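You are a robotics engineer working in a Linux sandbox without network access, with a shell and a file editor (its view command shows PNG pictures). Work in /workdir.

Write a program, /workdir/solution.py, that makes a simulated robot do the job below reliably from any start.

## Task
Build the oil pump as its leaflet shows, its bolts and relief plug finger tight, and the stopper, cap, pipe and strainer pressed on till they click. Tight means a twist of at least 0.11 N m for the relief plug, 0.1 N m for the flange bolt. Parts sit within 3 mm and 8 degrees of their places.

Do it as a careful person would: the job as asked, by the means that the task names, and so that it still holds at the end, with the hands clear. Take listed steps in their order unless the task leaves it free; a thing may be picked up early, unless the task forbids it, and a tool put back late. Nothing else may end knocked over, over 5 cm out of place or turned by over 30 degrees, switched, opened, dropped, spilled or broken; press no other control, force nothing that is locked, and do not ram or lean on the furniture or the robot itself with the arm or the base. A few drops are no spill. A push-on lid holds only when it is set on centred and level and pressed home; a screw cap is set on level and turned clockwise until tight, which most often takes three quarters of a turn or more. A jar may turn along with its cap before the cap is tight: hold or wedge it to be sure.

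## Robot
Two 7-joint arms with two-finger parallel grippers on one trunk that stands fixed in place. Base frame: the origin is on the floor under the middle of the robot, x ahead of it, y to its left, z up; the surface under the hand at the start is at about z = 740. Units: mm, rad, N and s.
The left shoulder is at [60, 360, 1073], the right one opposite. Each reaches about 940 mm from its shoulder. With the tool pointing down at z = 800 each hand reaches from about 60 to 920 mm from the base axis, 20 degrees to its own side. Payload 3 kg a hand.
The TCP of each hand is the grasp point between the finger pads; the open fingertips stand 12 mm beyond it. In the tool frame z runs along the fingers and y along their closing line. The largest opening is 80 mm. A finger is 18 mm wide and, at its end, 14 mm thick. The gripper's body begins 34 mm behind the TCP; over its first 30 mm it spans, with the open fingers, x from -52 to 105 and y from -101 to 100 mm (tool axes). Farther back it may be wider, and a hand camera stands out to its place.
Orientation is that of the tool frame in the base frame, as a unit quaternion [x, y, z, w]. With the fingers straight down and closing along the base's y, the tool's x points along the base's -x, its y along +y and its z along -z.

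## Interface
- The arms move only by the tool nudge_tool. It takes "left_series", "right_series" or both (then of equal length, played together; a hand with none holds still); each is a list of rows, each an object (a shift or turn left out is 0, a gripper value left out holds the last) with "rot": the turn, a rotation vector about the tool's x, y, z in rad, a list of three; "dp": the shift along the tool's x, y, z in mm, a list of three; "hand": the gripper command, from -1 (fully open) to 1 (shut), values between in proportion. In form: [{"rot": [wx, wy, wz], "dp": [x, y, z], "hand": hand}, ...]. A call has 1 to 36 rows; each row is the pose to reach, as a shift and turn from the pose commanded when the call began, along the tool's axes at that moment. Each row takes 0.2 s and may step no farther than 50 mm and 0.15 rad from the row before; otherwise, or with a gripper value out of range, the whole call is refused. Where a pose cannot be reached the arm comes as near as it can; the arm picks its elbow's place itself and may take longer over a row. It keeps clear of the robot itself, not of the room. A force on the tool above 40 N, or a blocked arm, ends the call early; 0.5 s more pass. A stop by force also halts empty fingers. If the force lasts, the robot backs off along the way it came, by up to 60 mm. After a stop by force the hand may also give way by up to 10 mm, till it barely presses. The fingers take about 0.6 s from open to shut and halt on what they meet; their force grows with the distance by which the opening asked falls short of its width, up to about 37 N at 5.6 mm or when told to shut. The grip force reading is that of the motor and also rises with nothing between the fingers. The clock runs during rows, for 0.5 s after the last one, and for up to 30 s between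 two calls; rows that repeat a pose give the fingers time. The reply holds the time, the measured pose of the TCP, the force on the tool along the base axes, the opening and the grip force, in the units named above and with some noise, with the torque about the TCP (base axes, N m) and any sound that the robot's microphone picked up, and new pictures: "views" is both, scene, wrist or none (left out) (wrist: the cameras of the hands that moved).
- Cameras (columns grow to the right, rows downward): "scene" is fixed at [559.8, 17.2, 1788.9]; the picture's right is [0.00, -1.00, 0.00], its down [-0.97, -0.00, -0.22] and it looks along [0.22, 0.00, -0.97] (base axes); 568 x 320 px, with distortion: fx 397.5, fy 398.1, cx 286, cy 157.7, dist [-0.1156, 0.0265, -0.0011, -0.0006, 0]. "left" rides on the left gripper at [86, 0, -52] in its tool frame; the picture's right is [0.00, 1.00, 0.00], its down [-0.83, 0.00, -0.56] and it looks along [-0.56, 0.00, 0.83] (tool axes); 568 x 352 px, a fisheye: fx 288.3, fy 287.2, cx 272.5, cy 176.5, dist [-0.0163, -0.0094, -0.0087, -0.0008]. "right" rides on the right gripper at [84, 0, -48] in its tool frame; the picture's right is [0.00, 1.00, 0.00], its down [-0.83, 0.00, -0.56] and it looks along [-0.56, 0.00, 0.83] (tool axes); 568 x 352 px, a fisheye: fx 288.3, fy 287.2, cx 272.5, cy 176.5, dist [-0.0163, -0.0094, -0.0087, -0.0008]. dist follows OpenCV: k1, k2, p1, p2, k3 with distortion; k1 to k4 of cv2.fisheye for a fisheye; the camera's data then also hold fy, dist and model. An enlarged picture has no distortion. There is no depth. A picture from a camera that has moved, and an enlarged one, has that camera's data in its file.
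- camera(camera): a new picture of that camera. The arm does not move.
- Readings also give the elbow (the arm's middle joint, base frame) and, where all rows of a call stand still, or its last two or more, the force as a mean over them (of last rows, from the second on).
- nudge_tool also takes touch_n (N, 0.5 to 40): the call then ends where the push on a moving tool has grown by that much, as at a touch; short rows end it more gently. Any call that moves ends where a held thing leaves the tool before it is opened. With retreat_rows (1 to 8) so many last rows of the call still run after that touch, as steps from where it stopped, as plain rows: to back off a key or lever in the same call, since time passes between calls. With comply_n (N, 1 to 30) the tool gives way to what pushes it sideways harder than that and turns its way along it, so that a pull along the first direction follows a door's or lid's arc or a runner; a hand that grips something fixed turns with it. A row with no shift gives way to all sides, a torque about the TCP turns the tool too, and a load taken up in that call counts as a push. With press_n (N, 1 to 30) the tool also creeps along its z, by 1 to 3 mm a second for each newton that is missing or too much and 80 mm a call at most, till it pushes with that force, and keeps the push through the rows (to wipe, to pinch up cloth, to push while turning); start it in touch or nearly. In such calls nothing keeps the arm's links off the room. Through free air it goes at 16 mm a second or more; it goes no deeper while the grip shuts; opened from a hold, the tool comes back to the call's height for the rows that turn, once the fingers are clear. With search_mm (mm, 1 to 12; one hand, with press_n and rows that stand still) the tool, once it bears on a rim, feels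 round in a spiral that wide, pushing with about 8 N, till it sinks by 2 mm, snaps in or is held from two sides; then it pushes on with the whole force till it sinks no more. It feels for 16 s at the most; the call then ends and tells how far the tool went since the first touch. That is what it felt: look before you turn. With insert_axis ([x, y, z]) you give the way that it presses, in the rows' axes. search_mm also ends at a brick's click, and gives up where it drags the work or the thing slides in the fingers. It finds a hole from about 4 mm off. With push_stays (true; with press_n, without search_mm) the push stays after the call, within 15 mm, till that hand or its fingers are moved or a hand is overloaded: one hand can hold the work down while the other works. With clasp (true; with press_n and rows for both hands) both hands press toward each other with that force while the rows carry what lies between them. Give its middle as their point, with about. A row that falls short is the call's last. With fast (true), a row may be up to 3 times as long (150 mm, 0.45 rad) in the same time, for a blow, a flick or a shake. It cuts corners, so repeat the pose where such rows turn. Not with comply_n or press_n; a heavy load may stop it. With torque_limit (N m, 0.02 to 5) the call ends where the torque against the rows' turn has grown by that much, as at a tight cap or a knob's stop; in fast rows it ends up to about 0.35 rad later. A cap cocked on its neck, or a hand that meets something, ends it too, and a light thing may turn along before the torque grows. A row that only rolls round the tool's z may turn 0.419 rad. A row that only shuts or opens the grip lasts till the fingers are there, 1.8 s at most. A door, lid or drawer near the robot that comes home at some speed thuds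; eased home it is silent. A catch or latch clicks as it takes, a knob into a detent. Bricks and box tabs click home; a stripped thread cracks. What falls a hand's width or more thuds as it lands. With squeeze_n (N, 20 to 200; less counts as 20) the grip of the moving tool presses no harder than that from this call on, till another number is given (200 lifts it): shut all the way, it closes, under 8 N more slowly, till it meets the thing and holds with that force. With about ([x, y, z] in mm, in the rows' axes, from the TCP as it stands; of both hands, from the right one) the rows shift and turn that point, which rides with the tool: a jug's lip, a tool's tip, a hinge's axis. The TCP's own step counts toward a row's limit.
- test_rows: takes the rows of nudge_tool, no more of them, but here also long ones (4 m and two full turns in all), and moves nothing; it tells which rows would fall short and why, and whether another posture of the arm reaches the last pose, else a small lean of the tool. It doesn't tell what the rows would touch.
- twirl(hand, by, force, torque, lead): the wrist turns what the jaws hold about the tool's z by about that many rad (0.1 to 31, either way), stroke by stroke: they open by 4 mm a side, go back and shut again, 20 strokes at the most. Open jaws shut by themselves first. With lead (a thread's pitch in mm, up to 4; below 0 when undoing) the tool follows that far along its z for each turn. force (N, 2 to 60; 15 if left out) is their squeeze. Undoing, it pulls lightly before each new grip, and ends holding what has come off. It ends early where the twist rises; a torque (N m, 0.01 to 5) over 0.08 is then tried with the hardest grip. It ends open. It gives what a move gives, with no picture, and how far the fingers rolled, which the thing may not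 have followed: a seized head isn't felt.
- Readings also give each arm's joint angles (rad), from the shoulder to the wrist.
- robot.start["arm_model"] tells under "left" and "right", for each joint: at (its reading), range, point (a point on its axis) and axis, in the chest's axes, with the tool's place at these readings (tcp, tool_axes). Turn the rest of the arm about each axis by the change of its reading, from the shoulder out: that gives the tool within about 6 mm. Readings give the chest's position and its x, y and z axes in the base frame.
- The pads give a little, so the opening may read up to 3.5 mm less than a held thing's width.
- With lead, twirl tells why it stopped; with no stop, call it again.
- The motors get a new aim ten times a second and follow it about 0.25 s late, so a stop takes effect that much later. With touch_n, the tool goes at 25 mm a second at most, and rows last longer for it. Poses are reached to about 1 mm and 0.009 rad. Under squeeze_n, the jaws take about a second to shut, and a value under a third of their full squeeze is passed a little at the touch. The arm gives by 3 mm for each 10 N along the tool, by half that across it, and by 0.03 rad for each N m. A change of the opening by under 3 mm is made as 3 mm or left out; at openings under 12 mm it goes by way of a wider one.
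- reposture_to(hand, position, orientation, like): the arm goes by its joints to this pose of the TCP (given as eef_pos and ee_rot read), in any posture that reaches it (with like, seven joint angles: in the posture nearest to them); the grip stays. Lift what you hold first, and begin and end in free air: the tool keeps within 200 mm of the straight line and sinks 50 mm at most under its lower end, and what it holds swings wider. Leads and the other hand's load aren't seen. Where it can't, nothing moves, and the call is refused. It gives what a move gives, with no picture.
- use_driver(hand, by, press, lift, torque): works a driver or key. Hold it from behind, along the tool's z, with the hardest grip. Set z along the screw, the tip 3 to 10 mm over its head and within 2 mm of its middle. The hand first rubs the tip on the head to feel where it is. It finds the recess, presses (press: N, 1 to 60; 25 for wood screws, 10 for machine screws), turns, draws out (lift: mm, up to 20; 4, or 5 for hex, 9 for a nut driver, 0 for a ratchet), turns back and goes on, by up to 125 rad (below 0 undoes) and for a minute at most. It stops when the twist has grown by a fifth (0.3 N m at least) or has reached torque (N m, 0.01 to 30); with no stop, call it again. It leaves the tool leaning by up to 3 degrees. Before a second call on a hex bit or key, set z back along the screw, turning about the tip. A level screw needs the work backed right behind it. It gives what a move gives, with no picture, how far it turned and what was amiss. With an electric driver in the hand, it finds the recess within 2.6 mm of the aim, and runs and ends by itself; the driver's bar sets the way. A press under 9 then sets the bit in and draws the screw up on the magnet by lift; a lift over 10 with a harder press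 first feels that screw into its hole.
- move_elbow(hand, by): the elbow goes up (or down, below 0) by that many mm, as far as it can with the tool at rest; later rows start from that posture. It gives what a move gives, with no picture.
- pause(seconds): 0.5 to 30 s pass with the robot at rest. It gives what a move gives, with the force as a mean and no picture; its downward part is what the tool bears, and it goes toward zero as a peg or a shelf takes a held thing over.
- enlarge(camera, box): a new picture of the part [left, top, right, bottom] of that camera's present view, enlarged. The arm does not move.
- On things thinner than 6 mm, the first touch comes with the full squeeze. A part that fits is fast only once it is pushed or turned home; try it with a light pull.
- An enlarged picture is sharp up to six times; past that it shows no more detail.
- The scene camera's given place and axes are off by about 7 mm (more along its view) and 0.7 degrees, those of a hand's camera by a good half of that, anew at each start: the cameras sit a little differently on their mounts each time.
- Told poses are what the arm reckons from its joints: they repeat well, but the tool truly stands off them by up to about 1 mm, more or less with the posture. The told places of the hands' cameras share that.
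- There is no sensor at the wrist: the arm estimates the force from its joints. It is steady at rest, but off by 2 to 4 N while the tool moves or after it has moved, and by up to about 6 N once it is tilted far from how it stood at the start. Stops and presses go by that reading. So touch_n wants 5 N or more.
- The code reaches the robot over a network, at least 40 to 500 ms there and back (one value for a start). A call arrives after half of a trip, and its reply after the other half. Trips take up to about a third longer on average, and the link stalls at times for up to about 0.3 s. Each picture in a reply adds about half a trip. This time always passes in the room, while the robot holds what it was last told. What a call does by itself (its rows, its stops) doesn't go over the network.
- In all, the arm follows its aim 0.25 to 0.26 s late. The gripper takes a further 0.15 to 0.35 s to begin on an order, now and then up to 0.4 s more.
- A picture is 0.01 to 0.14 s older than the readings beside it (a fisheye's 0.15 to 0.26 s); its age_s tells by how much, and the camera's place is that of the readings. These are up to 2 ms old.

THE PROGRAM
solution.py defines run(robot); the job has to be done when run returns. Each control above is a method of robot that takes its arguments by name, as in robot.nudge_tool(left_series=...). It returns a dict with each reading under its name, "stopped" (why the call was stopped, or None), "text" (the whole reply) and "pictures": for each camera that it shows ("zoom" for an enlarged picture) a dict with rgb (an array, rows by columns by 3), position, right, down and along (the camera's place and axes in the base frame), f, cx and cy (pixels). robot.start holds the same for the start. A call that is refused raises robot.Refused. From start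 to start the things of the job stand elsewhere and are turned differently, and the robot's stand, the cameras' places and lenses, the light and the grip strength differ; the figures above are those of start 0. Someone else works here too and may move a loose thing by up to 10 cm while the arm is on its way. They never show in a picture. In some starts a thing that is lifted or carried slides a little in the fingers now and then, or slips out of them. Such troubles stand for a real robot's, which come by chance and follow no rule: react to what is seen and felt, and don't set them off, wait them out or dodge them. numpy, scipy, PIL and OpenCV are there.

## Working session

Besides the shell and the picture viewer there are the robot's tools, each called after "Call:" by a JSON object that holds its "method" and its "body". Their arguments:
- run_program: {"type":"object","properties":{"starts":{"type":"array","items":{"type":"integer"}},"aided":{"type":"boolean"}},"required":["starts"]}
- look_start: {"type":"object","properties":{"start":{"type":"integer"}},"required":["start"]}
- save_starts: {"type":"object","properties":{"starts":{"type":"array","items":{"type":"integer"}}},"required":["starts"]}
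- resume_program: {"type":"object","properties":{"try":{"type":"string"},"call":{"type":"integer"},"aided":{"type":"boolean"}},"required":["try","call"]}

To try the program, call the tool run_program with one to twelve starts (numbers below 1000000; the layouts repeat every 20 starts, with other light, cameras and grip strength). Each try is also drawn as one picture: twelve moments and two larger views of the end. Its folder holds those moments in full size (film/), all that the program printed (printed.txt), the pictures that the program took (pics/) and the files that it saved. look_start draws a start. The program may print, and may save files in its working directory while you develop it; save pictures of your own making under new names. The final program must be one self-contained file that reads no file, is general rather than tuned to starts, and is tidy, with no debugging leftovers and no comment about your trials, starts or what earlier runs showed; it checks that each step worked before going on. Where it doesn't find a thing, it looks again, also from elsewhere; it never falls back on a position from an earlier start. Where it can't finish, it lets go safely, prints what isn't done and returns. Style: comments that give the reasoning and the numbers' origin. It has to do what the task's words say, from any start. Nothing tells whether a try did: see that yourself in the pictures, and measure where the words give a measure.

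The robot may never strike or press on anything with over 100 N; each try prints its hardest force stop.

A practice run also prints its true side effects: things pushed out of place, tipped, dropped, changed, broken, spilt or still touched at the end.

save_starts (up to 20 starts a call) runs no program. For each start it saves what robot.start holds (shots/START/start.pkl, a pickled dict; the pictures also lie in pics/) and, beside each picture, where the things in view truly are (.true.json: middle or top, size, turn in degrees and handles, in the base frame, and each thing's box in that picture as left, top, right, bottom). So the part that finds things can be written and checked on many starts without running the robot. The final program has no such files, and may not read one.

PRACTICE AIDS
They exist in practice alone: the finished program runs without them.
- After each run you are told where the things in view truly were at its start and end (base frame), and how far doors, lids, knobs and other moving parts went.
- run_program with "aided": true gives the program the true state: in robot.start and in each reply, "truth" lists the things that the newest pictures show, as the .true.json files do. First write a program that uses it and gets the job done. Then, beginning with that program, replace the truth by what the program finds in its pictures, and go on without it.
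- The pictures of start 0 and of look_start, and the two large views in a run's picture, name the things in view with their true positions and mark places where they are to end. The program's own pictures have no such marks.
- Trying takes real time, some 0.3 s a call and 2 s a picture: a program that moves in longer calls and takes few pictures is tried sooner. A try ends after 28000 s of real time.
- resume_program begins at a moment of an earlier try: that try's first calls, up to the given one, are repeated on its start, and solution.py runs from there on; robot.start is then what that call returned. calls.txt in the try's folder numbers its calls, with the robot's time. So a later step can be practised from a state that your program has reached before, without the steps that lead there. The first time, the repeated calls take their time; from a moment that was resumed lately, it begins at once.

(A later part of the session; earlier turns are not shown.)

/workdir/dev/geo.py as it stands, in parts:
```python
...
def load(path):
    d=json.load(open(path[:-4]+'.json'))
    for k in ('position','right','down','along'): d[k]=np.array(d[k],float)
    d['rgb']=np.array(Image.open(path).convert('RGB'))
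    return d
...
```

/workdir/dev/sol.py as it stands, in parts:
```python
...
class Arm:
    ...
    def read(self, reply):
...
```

Call:
{"method": "run_program", "body": {"starts": [37,38,39,40,41,42], "aided": true}}

```text
start 37: the program ran to its end; ended at 206 s after 173 calls; force stops 2, the hardest at 77 N; side effects: none; picture: runs/019_start37/film.png
truly, at the start (base frame, mm): long shafted gear middle [835.0, 239.0, 802.0], turned -90.0 degrees; short shafted gear middle [835.0, 317.0, 782.0], turned -90.0 degrees; dowel pin middle [775.0, 344.0, 770.0], turned -90.0 degrees; dowel pin middle [720.0, 344.0, 770.0], turned -90.0 degrees; relief plunger middle [775.0, 240.0, 771.0], turned -90.0 degrees; relief spring middle [775.0, 292.0, 771.0], turned -90.0 degrees; pump gasket middle [695.0, -168.0, 761.0], turned -90.0 degrees; pump cover middle [835.0, -168.0, 765.0], turned -90.0 degrees; shaft collar middle [850.0, -272.0, 757.0], turned -90.0 degrees; drive sprocket middle [780.0, -295.0, 757.0], turned -90.0 degrees; relief plug middle [775.0, 395.0, 770.0], turned -90.0 degrees; flange bolt middle [720.0, 240.0, 773.0], turned -90.0 degrees; flange bolt middle [720.0, 292.0, 773.0], turned -90.0 degrees; flange bolt middle [668.0, 240.0, 773.0], turned -90.0 degrees; flange bolt middle [668.0, 292.0, 773.0], turned -90.0 degrees; outlet stopper middle [720.0, 395.0, 768.0], turned -90.0 degrees
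truly, at the end (base frame, mm): long shafted gear middle [835.0, 239.0, 802.0], turned -90.0 degrees; short shafted gear middle [835.0, 317.0, 782.0], turned -90.0 degrees; dowel pin middle [775.0, 344.0, 770.0], turned -90.0 degrees; dowel pin middle [723.0, 169.0, 756.0], turned 119.0 degrees; relief plunger middle [775.0, 240.0, 771.0], turned -90.0 degrees; relief spring middle [657.0, 158.0, 758.0], turned 141.0 degrees; pump gasket middle [695.0, -168.0, 761.0], turned -90.0 degrees; pump cover middle [835.0, -168.0, 765.0], turned -90.0 degrees; shaft collar middle [850.0, -272.0, 757.0], turned -90.0 degrees; drive sprocket middle [780.0, -295.0, 757.0], turned -90.0 degrees; relief plug middle [775.0, 395.0, 770.0], turned -90.0 degrees; flange bolt middle [720.0, 240.0, 773.0], turned -90.0 degrees; flange bolt middle [720.0, 292.0, 773.0], turned -90.0 degrees; flange bolt middle [668.0, 240.0, 773.0], turned -90.0 degrees; flange bolt middle [668.0, 292.0, 773.0], turned -90.0 degrees; outlet stopper middle [697.0, 113.0, 761.0], turned -64.0 degrees

start 38: the program ran to its end; ended at 201 s after 166 calls; force stops 0; side effects: none; picture: runs/019_start38/film.png
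truly, at the start (base frame, mm): long shafted gear middle [835.0, 239.0, 802.0], turned -90.0 degrees; short shafted gear middle [835.0, 317.0, 782.0], turned -90.0 degrees; dowel pin middle [775.0, 344.0, 770.0], turned -90.0 degrees; dowel pin middle [720.0, 344.0, 770.0], turned -90.0 degrees; relief plunger middle [775.0, 240.0, 771.0], turned -90.0 degrees; relief spring middle [775.0, 292.0, 771.0], turned -90.0 degrees; pump gasket middle [695.0, -168.0, 761.0], turned -90.0 degrees; pump cover middle [835.0, -168.0, 765.0], turned -90.0 degrees; shaft collar middle [850.0, -272.0, 757.0], turned -90.0 degrees; drive sprocket middle [780.0, -295.0, 757.0], turned -90.0 degrees; relief plug middle [775.0, 395.0, 770.0], turned -90.0 degrees; flange bolt middle [720.0, 240.0, 773.0], turned -90.0 degrees; flange bolt middle [720.0, 292.0, 773.0], turned -90.0 degrees; flange bolt middle [668.0, 240.0, 773.0], turned -90.0 degrees; flange bolt middle [668.0, 292.0, 773.0], turned -90.0 degrees; outlet stopper middle [720.0, 395.0, 768.0], turned -90.0 degrees
truly, at the end (base frame, mm): long shafted gear middle [842.0, 168.0, 768.0], turned -151.0 degrees; short shafted gear middle [835.0, 317.0, 782.0], turned -90.0 degrees; dowel pin middle [775.0, 344.0, 770.0], turned -90.0 degrees; dowel pin middle [720.0, 344.0, 770.0], turned -90.0 degrees; relief plunger middle [730.0, 172.0, 759.0], turned -8.0 degrees; relief spring middle [775.0, 292.0, 771.0], turned -90.0 degrees; pump gasket middle [695.0, -168.0, 761.0], turned -90.0 degrees; pump cover middle [835.0, -168.0, 765.0], turned -90.0 degrees; shaft collar middle [850.0, -272.0, 757.0], turned -90.0 degrees; drive sprocket middle [780.0, -295.0, 757.0], turned -90.0 degrees; relief plug middle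 [642.0, 137.0, 763.0], turned -30.0 degrees; flange bolt middle [720.0, 240.0, 773.0], turned -90.0 degrees; flange bolt middle [720.0, 292.0, 773.0], turned -90.0 degrees; flange bolt middle [668.0, 240.0, 773.0], turned -90.0 degrees; flange bolt middle [676.0, 68.0, 759.0], turned 121.0 degrees; outlet stopper middle [720.0, 395.0, 768.0], turned -90.0 degrees

start 39: the program ran to its end; ended at 220 s after 178 calls; force stops 0; side effects: none; picture: runs/019_start39/film.png
truly, at the start (base frame, mm): long shafted gear middle [835.0, 239.0, 802.0], turned -90.0 degrees; short shafted gear middle [835.0, 317.0, 782.0], turned -90.0 degrees; dowel pin middle [775.0, 344.0, 770.0], turned -90.0 degrees; dowel pin middle [720.0, 344.0, 770.0], turned -90.0 degrees; relief plunger middle [775.0, 240.0, 771.0], turned -90.0 degrees; relief spring middle [775.0, 292.0, 771.0], turned -90.0 degrees; pump gasket middle [695.0, -168.0, 761.0], turned -90.0 degrees; pump cover middle [835.0, -168.0, 765.0], turned -90.0 degrees; shaft collar middle [850.0, -272.0, 757.0], turned -90.0 degrees; drive sprocket middle [780.0, -295.0, 757.0], turned -90.0 degrees; relief plug middle [775.0, 395.0, 770.0], turned -90.0 degrees; flange bolt middle [720.0, 240.0, 773.0], turned -90.0 degrees; flange bolt middle [720.0, 292.0, 773.0], turned -90.0 degrees; flange bolt middle [668.0, 240.0, 773.0], turned -90.0 degrees; flange bolt middle [668.0, 292.0, 773.0], turned -90.0 degrees; outlet stopper middle [720.0, 395.0, 768.0], turned -90.0 degrees
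truly, at the end (base frame, mm): long shafted gear middle [835.0, 239.0, 802.0], turned -90.0 degrees; short shafted gear middle [935.0, 162.0, 761.0], turned 49.0 degrees; dowel pin middle [775.0, 344.0, 770.0], turned -90.0 degrees; dowel pin middle [660.0, 156.0, 756.0], turned 121.0 degrees; relief plunger middle [677.0, 65.0, 759.0], turned -8.0 degrees; relief spring middle [775.0, 292.0, 771.0], turned -90.0 degrees; pump gasket middle [695.0, -168.0, 761.0], turned -90.0 degrees; pump cover middle [835.0, -168.0, 765.0], turned -90.0 degrees; shaft collar middle [850.0, -272.0, 757.0], turned -90.0 degrees; drive sprocket middle [780.0, -295.0, 757.0], turned -90.0 degrees; relief plug middle [775.0, 395.0, 770.0], turned -90.0 degrees; flange bolt middle [720.0, 240.0, 773.0], turned -90.0 degrees; flange bolt middle [720.0, 292.0, 773.0], turned -90.0 degrees; flange bolt middle [727.0, 179.0, 759.0], turned 140.0 degrees; flange bolt middle [668.0, 292.0, 773.0], turned -90.0 degrees; outlet stopper middle [720.0, 395.0, 768.0], turned -90.0 degrees

start 40: the program ran to its end; ended at 225 s after 172 calls; force stops 1, the hardest at 40 N; side effects: none; picture: runs/019_start40/film.png
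truly, at the start (base frame, mm): long shafted gear middle [835.0, 239.0, 802.0], turned -90.0 degrees; short shafted gear middle [835.0, 317.0, 782.0], turned -90.0 degrees; dowel pin middle [775.0, 344.0, 770.0], turned -90.0 degrees; dowel pin middle [720.0, 344.0, 770.0], turned -90.0 degrees; relief plunger middle [775.0, 240.0, 771.0], turned -90.0 degrees; relief spring middle [775.0, 292.0, 771.0], turned -90.0 degrees; pump gasket middle [695.0, -168.0, 761.0], turned -90.0 degrees; pump cover middle [835.0, -168.0, 765.0], turned -90.0 degrees; shaft collar middle [850.0, -272.0, 757.0], turned -90.0 degrees; drive sprocket middle [780.0, -295.0, 757.0], turned -90.0 degrees; relief plug middle [775.0, 395.0, 770.0], turned -90.0 degrees; flange bolt middle [720.0, 240.0, 773.0], turned -90.0 degrees; flange bolt middle [720.0, 292.0, 773.0], turned -90.0 degrees; flange bolt middle [668.0, 240.0, 773.0], turned -90.0 degrees; flange bolt middle [668.0, 292.0, 773.0], turned -90.0 degrees; outlet stopper middle [720.0, 395.0, 768.0], turned -90.0 degrees
truly, at the end (base frame, mm): long shafted gear middle [835.0, 239.0, 802.0], turned -90.0 degrees; short shafted gear middle [835.0, 317.0, 782.0], turned -90.0 degrees; dowel pin middle [775.0, 344.0, 770.0], turned -90.0 degrees; dowel pin middle [710.0, 156.0, 756.0], turned -29.0 degrees; relief plunger middle [775.0, 240.0, 771.0], turned -90.0 degrees; relief spring middle [651.0, 159.0, 758.0], turned 169.0 degrees; pump gasket middle [695.0, -168.0, 761.0], turned -90.0 degrees; pump cover middle [835.0, -168.0, 765.0], turned -90.0 degrees; shaft collar middle [850.0, -272.0, 757.0], turned -90.0 degrees; drive sprocket middle [780.0, -295.0, 757.0], turned -90.0 degrees; relief plug middle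 [775.0, 395.0, 770.0], turned -90.0 degrees; flange bolt middle [720.0, 240.0, 773.0], turned -90.0 degrees; flange bolt middle [720.0, 292.0, 773.0], turned -90.0 degrees; flange bolt middle [668.0, 240.0, 773.0], turned -90.0 degrees; flange bolt middle [668.0, 292.0, 773.0], turned -90.0 degrees; outlet stopper middle [665.0, 67.0, 761.0], turned 140.0 degrees

start 41: the program ran to its end; ended at 214 s after 165 calls; force stops 2, the hardest at 79 N; side effects: none; picture: runs/019_start41/film.png
truly, at the start (base frame, mm): long shafted gear middle [835.0, 239.0, 802.0], turned -90.0 degrees; short shafted gear middle [835.0, 317.0, 782.0], turned -90.0 degrees; dowel pin middle [775.0, 344.0, 770.0], turned -90.0 degrees; dowel pin middle [720.0, 344.0, 770.0], turned -90.0 degrees; relief plunger middle [775.0, 240.0, 771.0], turned -90.0 degrees; relief spring middle [775.0, 292.0, 771.0], turned -90.0 degrees; pump gasket middle [695.0, -168.0, 761.0], turned -90.0 degrees; pump cover middle [835.0, -168.0, 765.0], turned -90.0 degrees; shaft collar middle [850.0, -272.0, 757.0], turned -90.0 degrees; drive sprocket middle [780.0, -295.0, 757.0], turned -90.0 degrees; relief plug middle [775.0, 395.0, 770.0], turned -90.0 degrees; flange bolt middle [720.0, 240.0, 773.0], turned -90.0 degrees; flange bolt middle [720.0, 292.0, 773.0], turned -90.0 degrees; flange bolt middle [668.0, 240.0, 773.0], turned -90.0 degrees; flange bolt middle [668.0, 292.0, 773.0], turned -90.0 degrees; outlet stopper middle [720.0, 395.0, 768.0], turned -90.0 degrees
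truly, at the end (base frame, mm): long shafted gear middle [836.0, 154.0, 768.0], turned 96.0 degrees; short shafted gear middle [835.0, 317.0, 782.0], turned -90.0 degrees; dowel pin middle [775.0, 344.0, 770.0], turned -90.0 degrees; dowel pin middle [720.0, 344.0, 770.0], turned -90.0 degrees; relief plunger middle [728.0, 168.0, 759.0], turned 131.0 degrees; relief spring middle [775.0, 292.0, 771.0], turned -90.0 degrees; pump gasket middle [695.0, -168.0, 761.0], turned -90.0 degrees; pump cover middle [835.0, -168.0, 765.0], turned -90.0 degrees; shaft collar middle [850.0, -272.0, 757.0], turned -90.0 degrees; drive sprocket middle [780.0, -295.0, 757.0], turned -90.0 degrees; relief plug middle [659.0, 159.0, 763.0], turned 140.0 degrees; flange bolt middle [720.0, 240.0, 773.0], turned -90.0 degrees; flange bolt middle [720.0, 292.0, 773.0], turned -90.0 degrees; flange bolt middle [668.0, 240.0, 773.0], turned -90.0 degrees; flange bolt middle [651.0, 45.0, 759.0], turned -30.0 degrees; outlet stopper middle [720.0, 395.0, 768.0], turned -90.0 degrees

start 42: the program ran to its end; ended at 253 s after 172 calls; force stops 0; side effects: none; picture: runs/019_start42/film.png
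truly, at the start (base frame, mm): long shafted gear middle [835.0, 239.0, 802.0], turned -90.0 degrees; short shafted gear middle [835.0, 317.0, 782.0], turned -90.0 degrees; dowel pin middle [775.0, 344.0, 770.0], turned -90.0 degrees; dowel pin middle [720.0, 344.0, 770.0], turned -90.0 degrees; relief plunger middle [775.0, 240.0, 771.0], turned -90.0 degrees; relief spring middle [775.0, 292.0, 771.0], turned -90.0 degrees; pump gasket middle [695.0, -168.0, 761.0], turned -90.0 degrees; pump cover middle [835.0, -168.0, 765.0], turned -90.0 degrees; shaft collar middle [850.0, -272.0, 757.0], turned -90.0 degrees; drive sprocket middle [780.0, -295.0, 757.0], turned -90.0 degrees; relief plug middle [775.0, 395.0, 770.0], turned -90.0 degrees; flange bolt middle [720.0, 240.0, 773.0], turned -90.0 degrees; flange bolt middle [720.0, 292.0, 773.0], turned -90.0 degrees; flange bolt middle [668.0, 240.0, 773.0], turned -90.0 degrees; flange bolt middle [668.0, 292.0, 773.0], turned -90.0 degrees; outlet stopper middle [720.0, 395.0, 768.0], turned -90.0 degrees
truly, at the end (base frame, mm): long shafted gear middle [835.0, 239.0, 802.0], turned -85.0 degrees; short shafted gear middle [799.0, 320.0, 785.0], turned -179.0 degrees; dowel pin middle [775.0, 344.0, 770.0], turned -90.0 degrees; dowel pin middle [646.0, 141.0, 756.0], turned -31.0 degrees; relief plunger middle [669.0, 64.0, 759.0], turned 120.0 degrees; relief spring middle [775.0, 292.0, 771.0], turned -90.0 degrees; pump gasket middle [695.0, -168.0, 761.0], turned -90.0 degrees; pump cover middle [835.0, -168.0, 765.0], turned -90.0 degrees; shaft collar middle [850.0, -272.0, 757.0], turned -90.0 degrees; drive sprocket middle [780.0, -295.0, 757.0], turned -90.0 degrees; relief plug middle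 [775.0, 395.0, 770.0], turned -90.0 degrees; flange bolt middle [720.0, 240.0, 773.0], turned -90.0 degrees; flange bolt middle [720.0, 292.0, 773.0], turned -90.0 degrees; flange bolt middle [718.0, 181.0, 759.0], turned 169.0 degrees; flange bolt middle [668.0, 292.0, 773.0], turned -90.0 degrees; outlet stopper middle [720.0, 395.0, 768.0], turned -90.0 degrees
```

```bash
cd /workdir
head -9 runs/019_start37/out.txt | cut -c1-420; for s in 37 38 39 40 41 42; do grep -E "dropped|FAILED|DROPPED" runs/019_start$s/out.txt | cut -c1-120; grep -n -E "passed its limit" runs/019_start$s/texts.txt | cut -c1-100; done; python3 - <<'EOF'
import pickle
from PIL import Image
W=Image.new('RGB',(568*3,352*2))
for k,s in enumerate(range(37,43)):
    d=pickle.load(open(f'runs/019_start{s}/data.pkl','rb'))
    W.paste(Image.fromarray(d['L1']['pics'][0]['rgb']),(568*(k%3),352*(k//3)))
W.save('m0.png')
print(d['L1']['truth'][:2])
EOF
```

```text
[0 0s] /workdir/runs/019_start37 37 ['stopped', 'text', 'clock', 'left_eef_pos', 'left_ee_rot', 'left_wrist_force', 'left_torque', 'left_finger_gap', 'left_grip_force', 'left_joint angles', 'left_elbow', 'right_eef_pos', 'right_ee_rot', 'right_wrist_force', 'right_torque', 'right_finger_gap', 'right_grip_force', 'right_joint angles', 'right_elbow', 'chest position', 'chest axes', 'truth', 'pictures', 'arm_model']
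[20 40s] calib left [1.53 2.08 1.95] [-0.12  0.14  0.31] [779.55  48.5  801.67] -0.06 6 0.3
[53 96s] calib right [ 7.14  2.46 -1.31] [ 0.13 -0.1   0.28] [780.1   49.65 801.72] -0.07 6 0.21
[67 116s] state calib
[68 117s] roll 3 76.2 [0.058, 0.182, 0.049, 2.143, -0.016, 0.813, 1.326] [620.3 300.9 959.7] None
[69 120s] roll 10 78.8 [-0.291, 0.199, 0.405, 2.143, -0.101, 0.812, -2.813] [620.9 300.5 958.8] None
[70 124s] roll 10 81.5 [-1.152, 1.501, 1.74, 2.03, -1.44, 1.688, -3.641] [620.7 301.2 958.8] None
[71 126s] roll 7 83.5 [-1.182, 1.236, 1.62, 2.042, -1.255, 1.463, -0.75] [620.2 301.2 958. ] None
[72 129s] spring plan 0 0 0 10
[88 167s] dropped spring 
[105 214s] FAILED stopper l last):
[125 280s] dropped dowel2 stops so far: 2, the hardest at 77 N
[145 343s] dropped pipe stops so far: 2, the hardest at 77 N
1454:stopped in row 8 (left hand): the force on the tool passed its limit at 40 N (the readings are 
1797:stopped in row 8 (left hand): the force on the tool passed its limit at 77 N (the readings are 
[88 176s] dropped plug 
[107 223s] dropped bolt4 
[125 290s] dropped plunger 
[141 335s] FAILED long Traceback (most recent call last):
[89 170s] dropped dowel2 
[108 239s] dropped plunger 
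[127 289s] dropped bolt3 
[150 386s] dropped short 
[89 185s] dropped spring stops so far: 1, the hardest at 40 N
[107 235s] dropped stopper stops so far: 1, the hardest at 40 N
[125 282s] dropped dowel2 stops so far: 1, the hardest at 40 N
[144 337s] dropped pipe stops so far: 1, the hardest at 40 N
1125:stopped in row 8 (left hand): the force on the tool passed its limit at 40 N (the readings are 
[88 188s] dropped plug 
[106 235s] dropped bolt4 
[124 288s] FAILED plunger ^^^^^^^^^^^^^^^^^^^^^^^^^^^^^^^^
[140 333s] FAILED long Traceback (most recent call last):
1804:stopped in row 8 (left hand): the force on the tool passed its limit at 79 N (the readings are 
1827:stopped in row 1 (left hand): the force on the tool passed its limit at 49 N (the readings are 
[88 202s] dropped dowel2 
[107 257s] dropped plunger 
[126 308s] dropped bolt3 
[147 415s] FAILED short Traceback (most recent call last):
[{'name': 'long shafted gear', 'centre': [835.0, 239.0, 802.0], 'size': [43.0, 43.0, 92.0], 'yaw': -85.0, 'tilt': 0, 'foot_top_z': [756.0, 848.0]}, {'name': 'short shafted gear', 'centre': [799.0, 320.0, 785.0], 'size': [43.0, 43.0, 52.0], 'yaw': -179.0, 'tilt': 127, 'foot_top_z': [750.0, 821.0]}]
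```

View /workdir/m0.png

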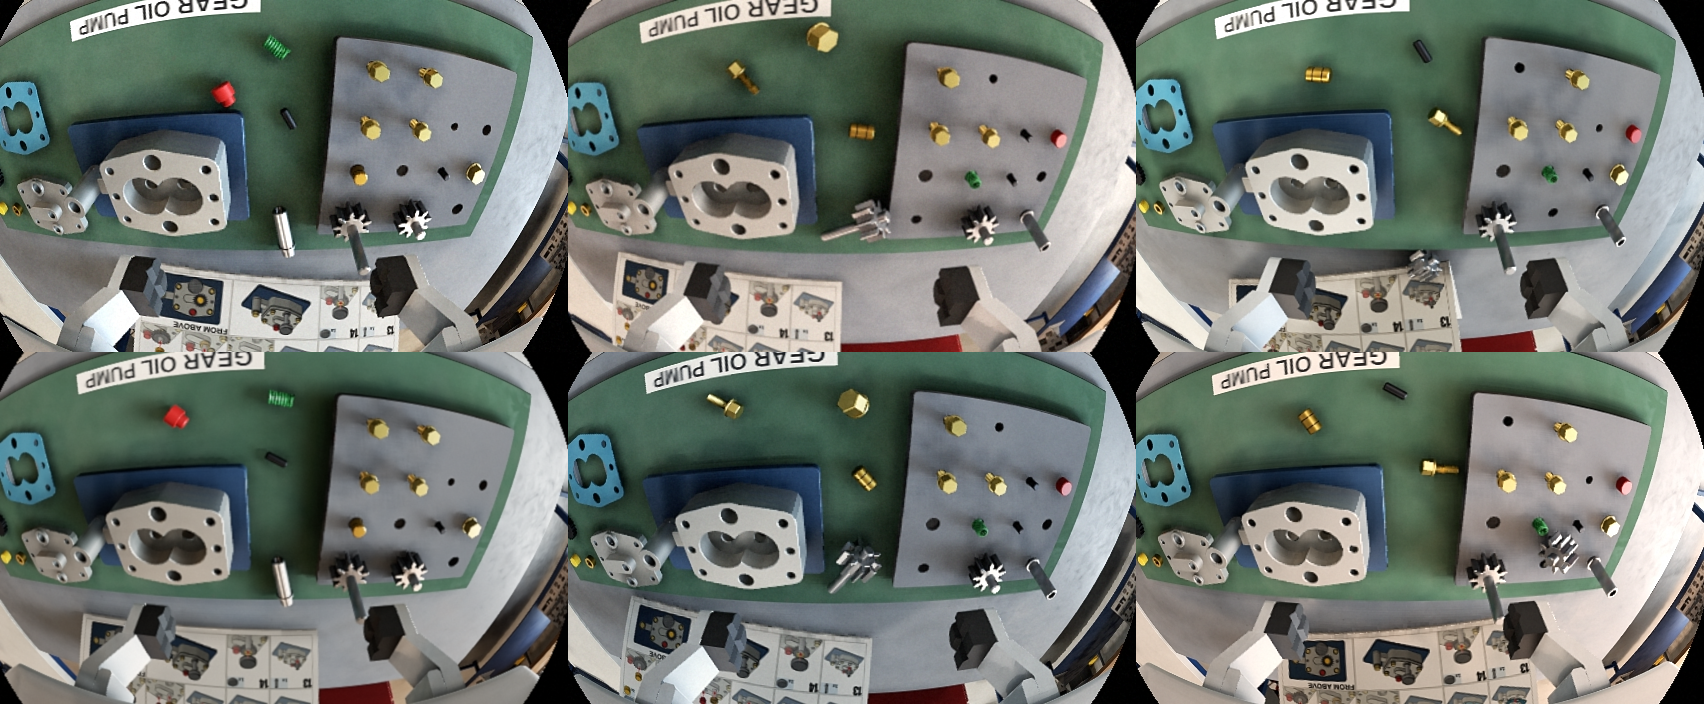

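```bash
cd /workdir && cat > dev/tx.py <<'EOF'
# usage: tx.py RUN a b [side] : compact listing of calls a..b
import sys,glob,re
run=glob.glob(f'/workdir/runs/{sys.argv[1]}*')[0]; a,b=int(sys.argv[2]),int(sys.argv[3])
for blk in open(run+'/texts.txt').read().split('=== ')[1:]:
    L=blk.strip().split('\n'); n=int(L[0].split()[0])
    if not a<=n<=b or ' enlarge' in L[0] or ' camera' in L[0] or (' pause' in L[0] and 'heard' not in blk): continue
    side='right' if 'right_series' in L[0] else 'left'
    g=lambda k:next((l.split(': ',1)[1] for l in L if l.startswith(k)),'')
    rest=[l for l in L[1:] if not re.match(r'(left|right)[_ ]|clock|chest|stops so far',l)]
    print(re.sub(r"'insert_axis': \[[^]]*\]|nudge_tool|_series|[{}']",'',L[0]),g('clock'),g(side+'_eef_pos'),g(side+'_ee_rot') if len(sys.argv)>4 else '','F',g(side+'_wrist_force'),'T',g(side+'_torque'),'gap',g(side+'_finger_gap'),' '.join(rest)[:330])
EOF
for p in "37 1454" "37 1797" "40 1125" "41 1804"; do set -- $p; n=$(head -$2 runs/019_start$1/texts.txt | grep "^===" | tail -1 | awk '{print $2}'); echo "# $1 call $n"; python3 dev/tx.py 019_start$1 $((n-1)) $n q | cut -c1-260; done; for s in 38 41 42; do grep -A8 FAILED runs/019_start$s/out.txt | grep -E "Trouble|Dropped|Refused|Error" | cut -c1-200; done
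```

```text
# 37 call 104
103  left: 11 128.0 [659.0, 60.6, 899.9] [-0.454, 0.785, -0.21, -0.365] F [0.5, -2.6, 2.3] T [0.29, 0.03, -0.24] gap 16.9 
104  left: 8 130.3 [660.1, 59.0, 792.0] [-0.452, 0.786, -0.212, -0.364] F [3.1, -1.5, 5.1] T [0.36, 0.03, -0.33] gap 16.9 stopped in row 8 (left hand): the force on the tool passed its limit at 40 N (the readings are from after the stop); the commanded pose is
# 37 call 122
121  left: 2 151.6 [715.2, 165.1, 900.3] [0.875, 0.234, 0.409, -0.108] F [2.7, 1.9, 1.1] T [-0.4, 0.5, 0.1] gap 7.0 
122  left: 8 154.0 [714.3, 164.1, 788.2] [0.876, 0.234, 0.408, -0.106] F [1.6, 1.7, 0.9] T [-0.28, 0.3, -0.08] gap 7.0 stopped in row 8 (left hand): the force on the tool passed its limit at 77 N (the readings are from after the stop); the commanded pose is no
# 40 call 86
85  left: 15 112.5 [649.9, 150.1, 900.3] [0.695, 0.583, 0.324, -0.268] F [-1.0, 0.2, 2.0] T [-0.33, 0.19, -0.28] gap 11.4 
86  left: 8 115.0 [649.9, 150.7, 788.6] [0.696, 0.583, 0.321, -0.27] F [-3.6, 0.0, 4.0] T [-0.24, -0.26, -0.3] gap 11.4 stopped in row 8 (left hand): the force on the tool passed its limit at 40 N (the readings are from after the stop); the commanded pose is n
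# 41 call 123
122  left: 3 172.8 [715.4, 165.7, 900.6] [0.877, 0.233, 0.407, -0.108] F [-1.2, 1.1, 1.5] T [-0.03, 0.07, -0.04] gap 12.5 
123  left: 8 175.3 [714.8, 163.1, 788.5] [0.877, 0.231, 0.408, -0.103] F [-2.7, 1.1, 3.1] T [-0.16, -0.01, -0.15] gap 12.5 stopped in row 8 (left hand): the force on the tool passed its limit at 79 N (the readings are from after the stop); the commanded pose i
    raise Trouble(f"the {self.side} hand didn't get to {np.round(goal)}: {stopped or 'out of reach'}")
<run_path>.Trouble: the left hand didn't get to [850. 160. 900.]: out of reach
    raise Trouble(f"the {self.side} hand didn't get to {np.round(goal)}: {stopped or 'out of reach'}")
<run_path>.Trouble: the left hand didn't get to [715. 165. 782.]: stopped in row 1 (left hand): the force on the tool passed its limit at 49 N (the readings are from after the stop); the commanded pos
    raise Trouble(f"the {self.side} hand didn't get to {np.round(goal)}: {stopped or 'out of reach'}")
<run_path>.Trouble: the left hand didn't get to [850. 160. 900.]: out of reach
    raise Trouble(f"the {self.side} hand didn't get to {np.round(goal)}: {stopped or 'out of reach'}")
<run_path>.Trouble: the left hand didn't get to [850. 160. 900.]: out of reach
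```

```bash
cd /workdir && python3 - <<'EOF'
import pickle
from PIL import Image
W=Image.new('RGB',(284*6,284*4))
sel=[(37,'L1',1),(37,'L1',2),(37,'L1',5),(37,'L1',8),(38,'L1',2),(38,'L1',8),(39,'L1',1),(39,'L1',2),(39,'L1',8),(41,'L1',2),(41,'L1',8),(42,'L2',8)]+[(40,'L0',k) for k in (1,4,5,6,7,9)]+[(41,'R0',k) for k in (1,2,4,6,7,9)]
for k,(s,t,i) in enumerate(sel):
    d=pickle.load(open(f'runs/019_start{s}/data.pkl','rb'))
    W.paste(Image.fromarray(d[t]['pics'][i]['rgb']).resize((284,284),Image.LANCZOS),(284*(k%6),284*(k//6)))
W.save('m0.png')
EOF
```

```text
(no output)
```

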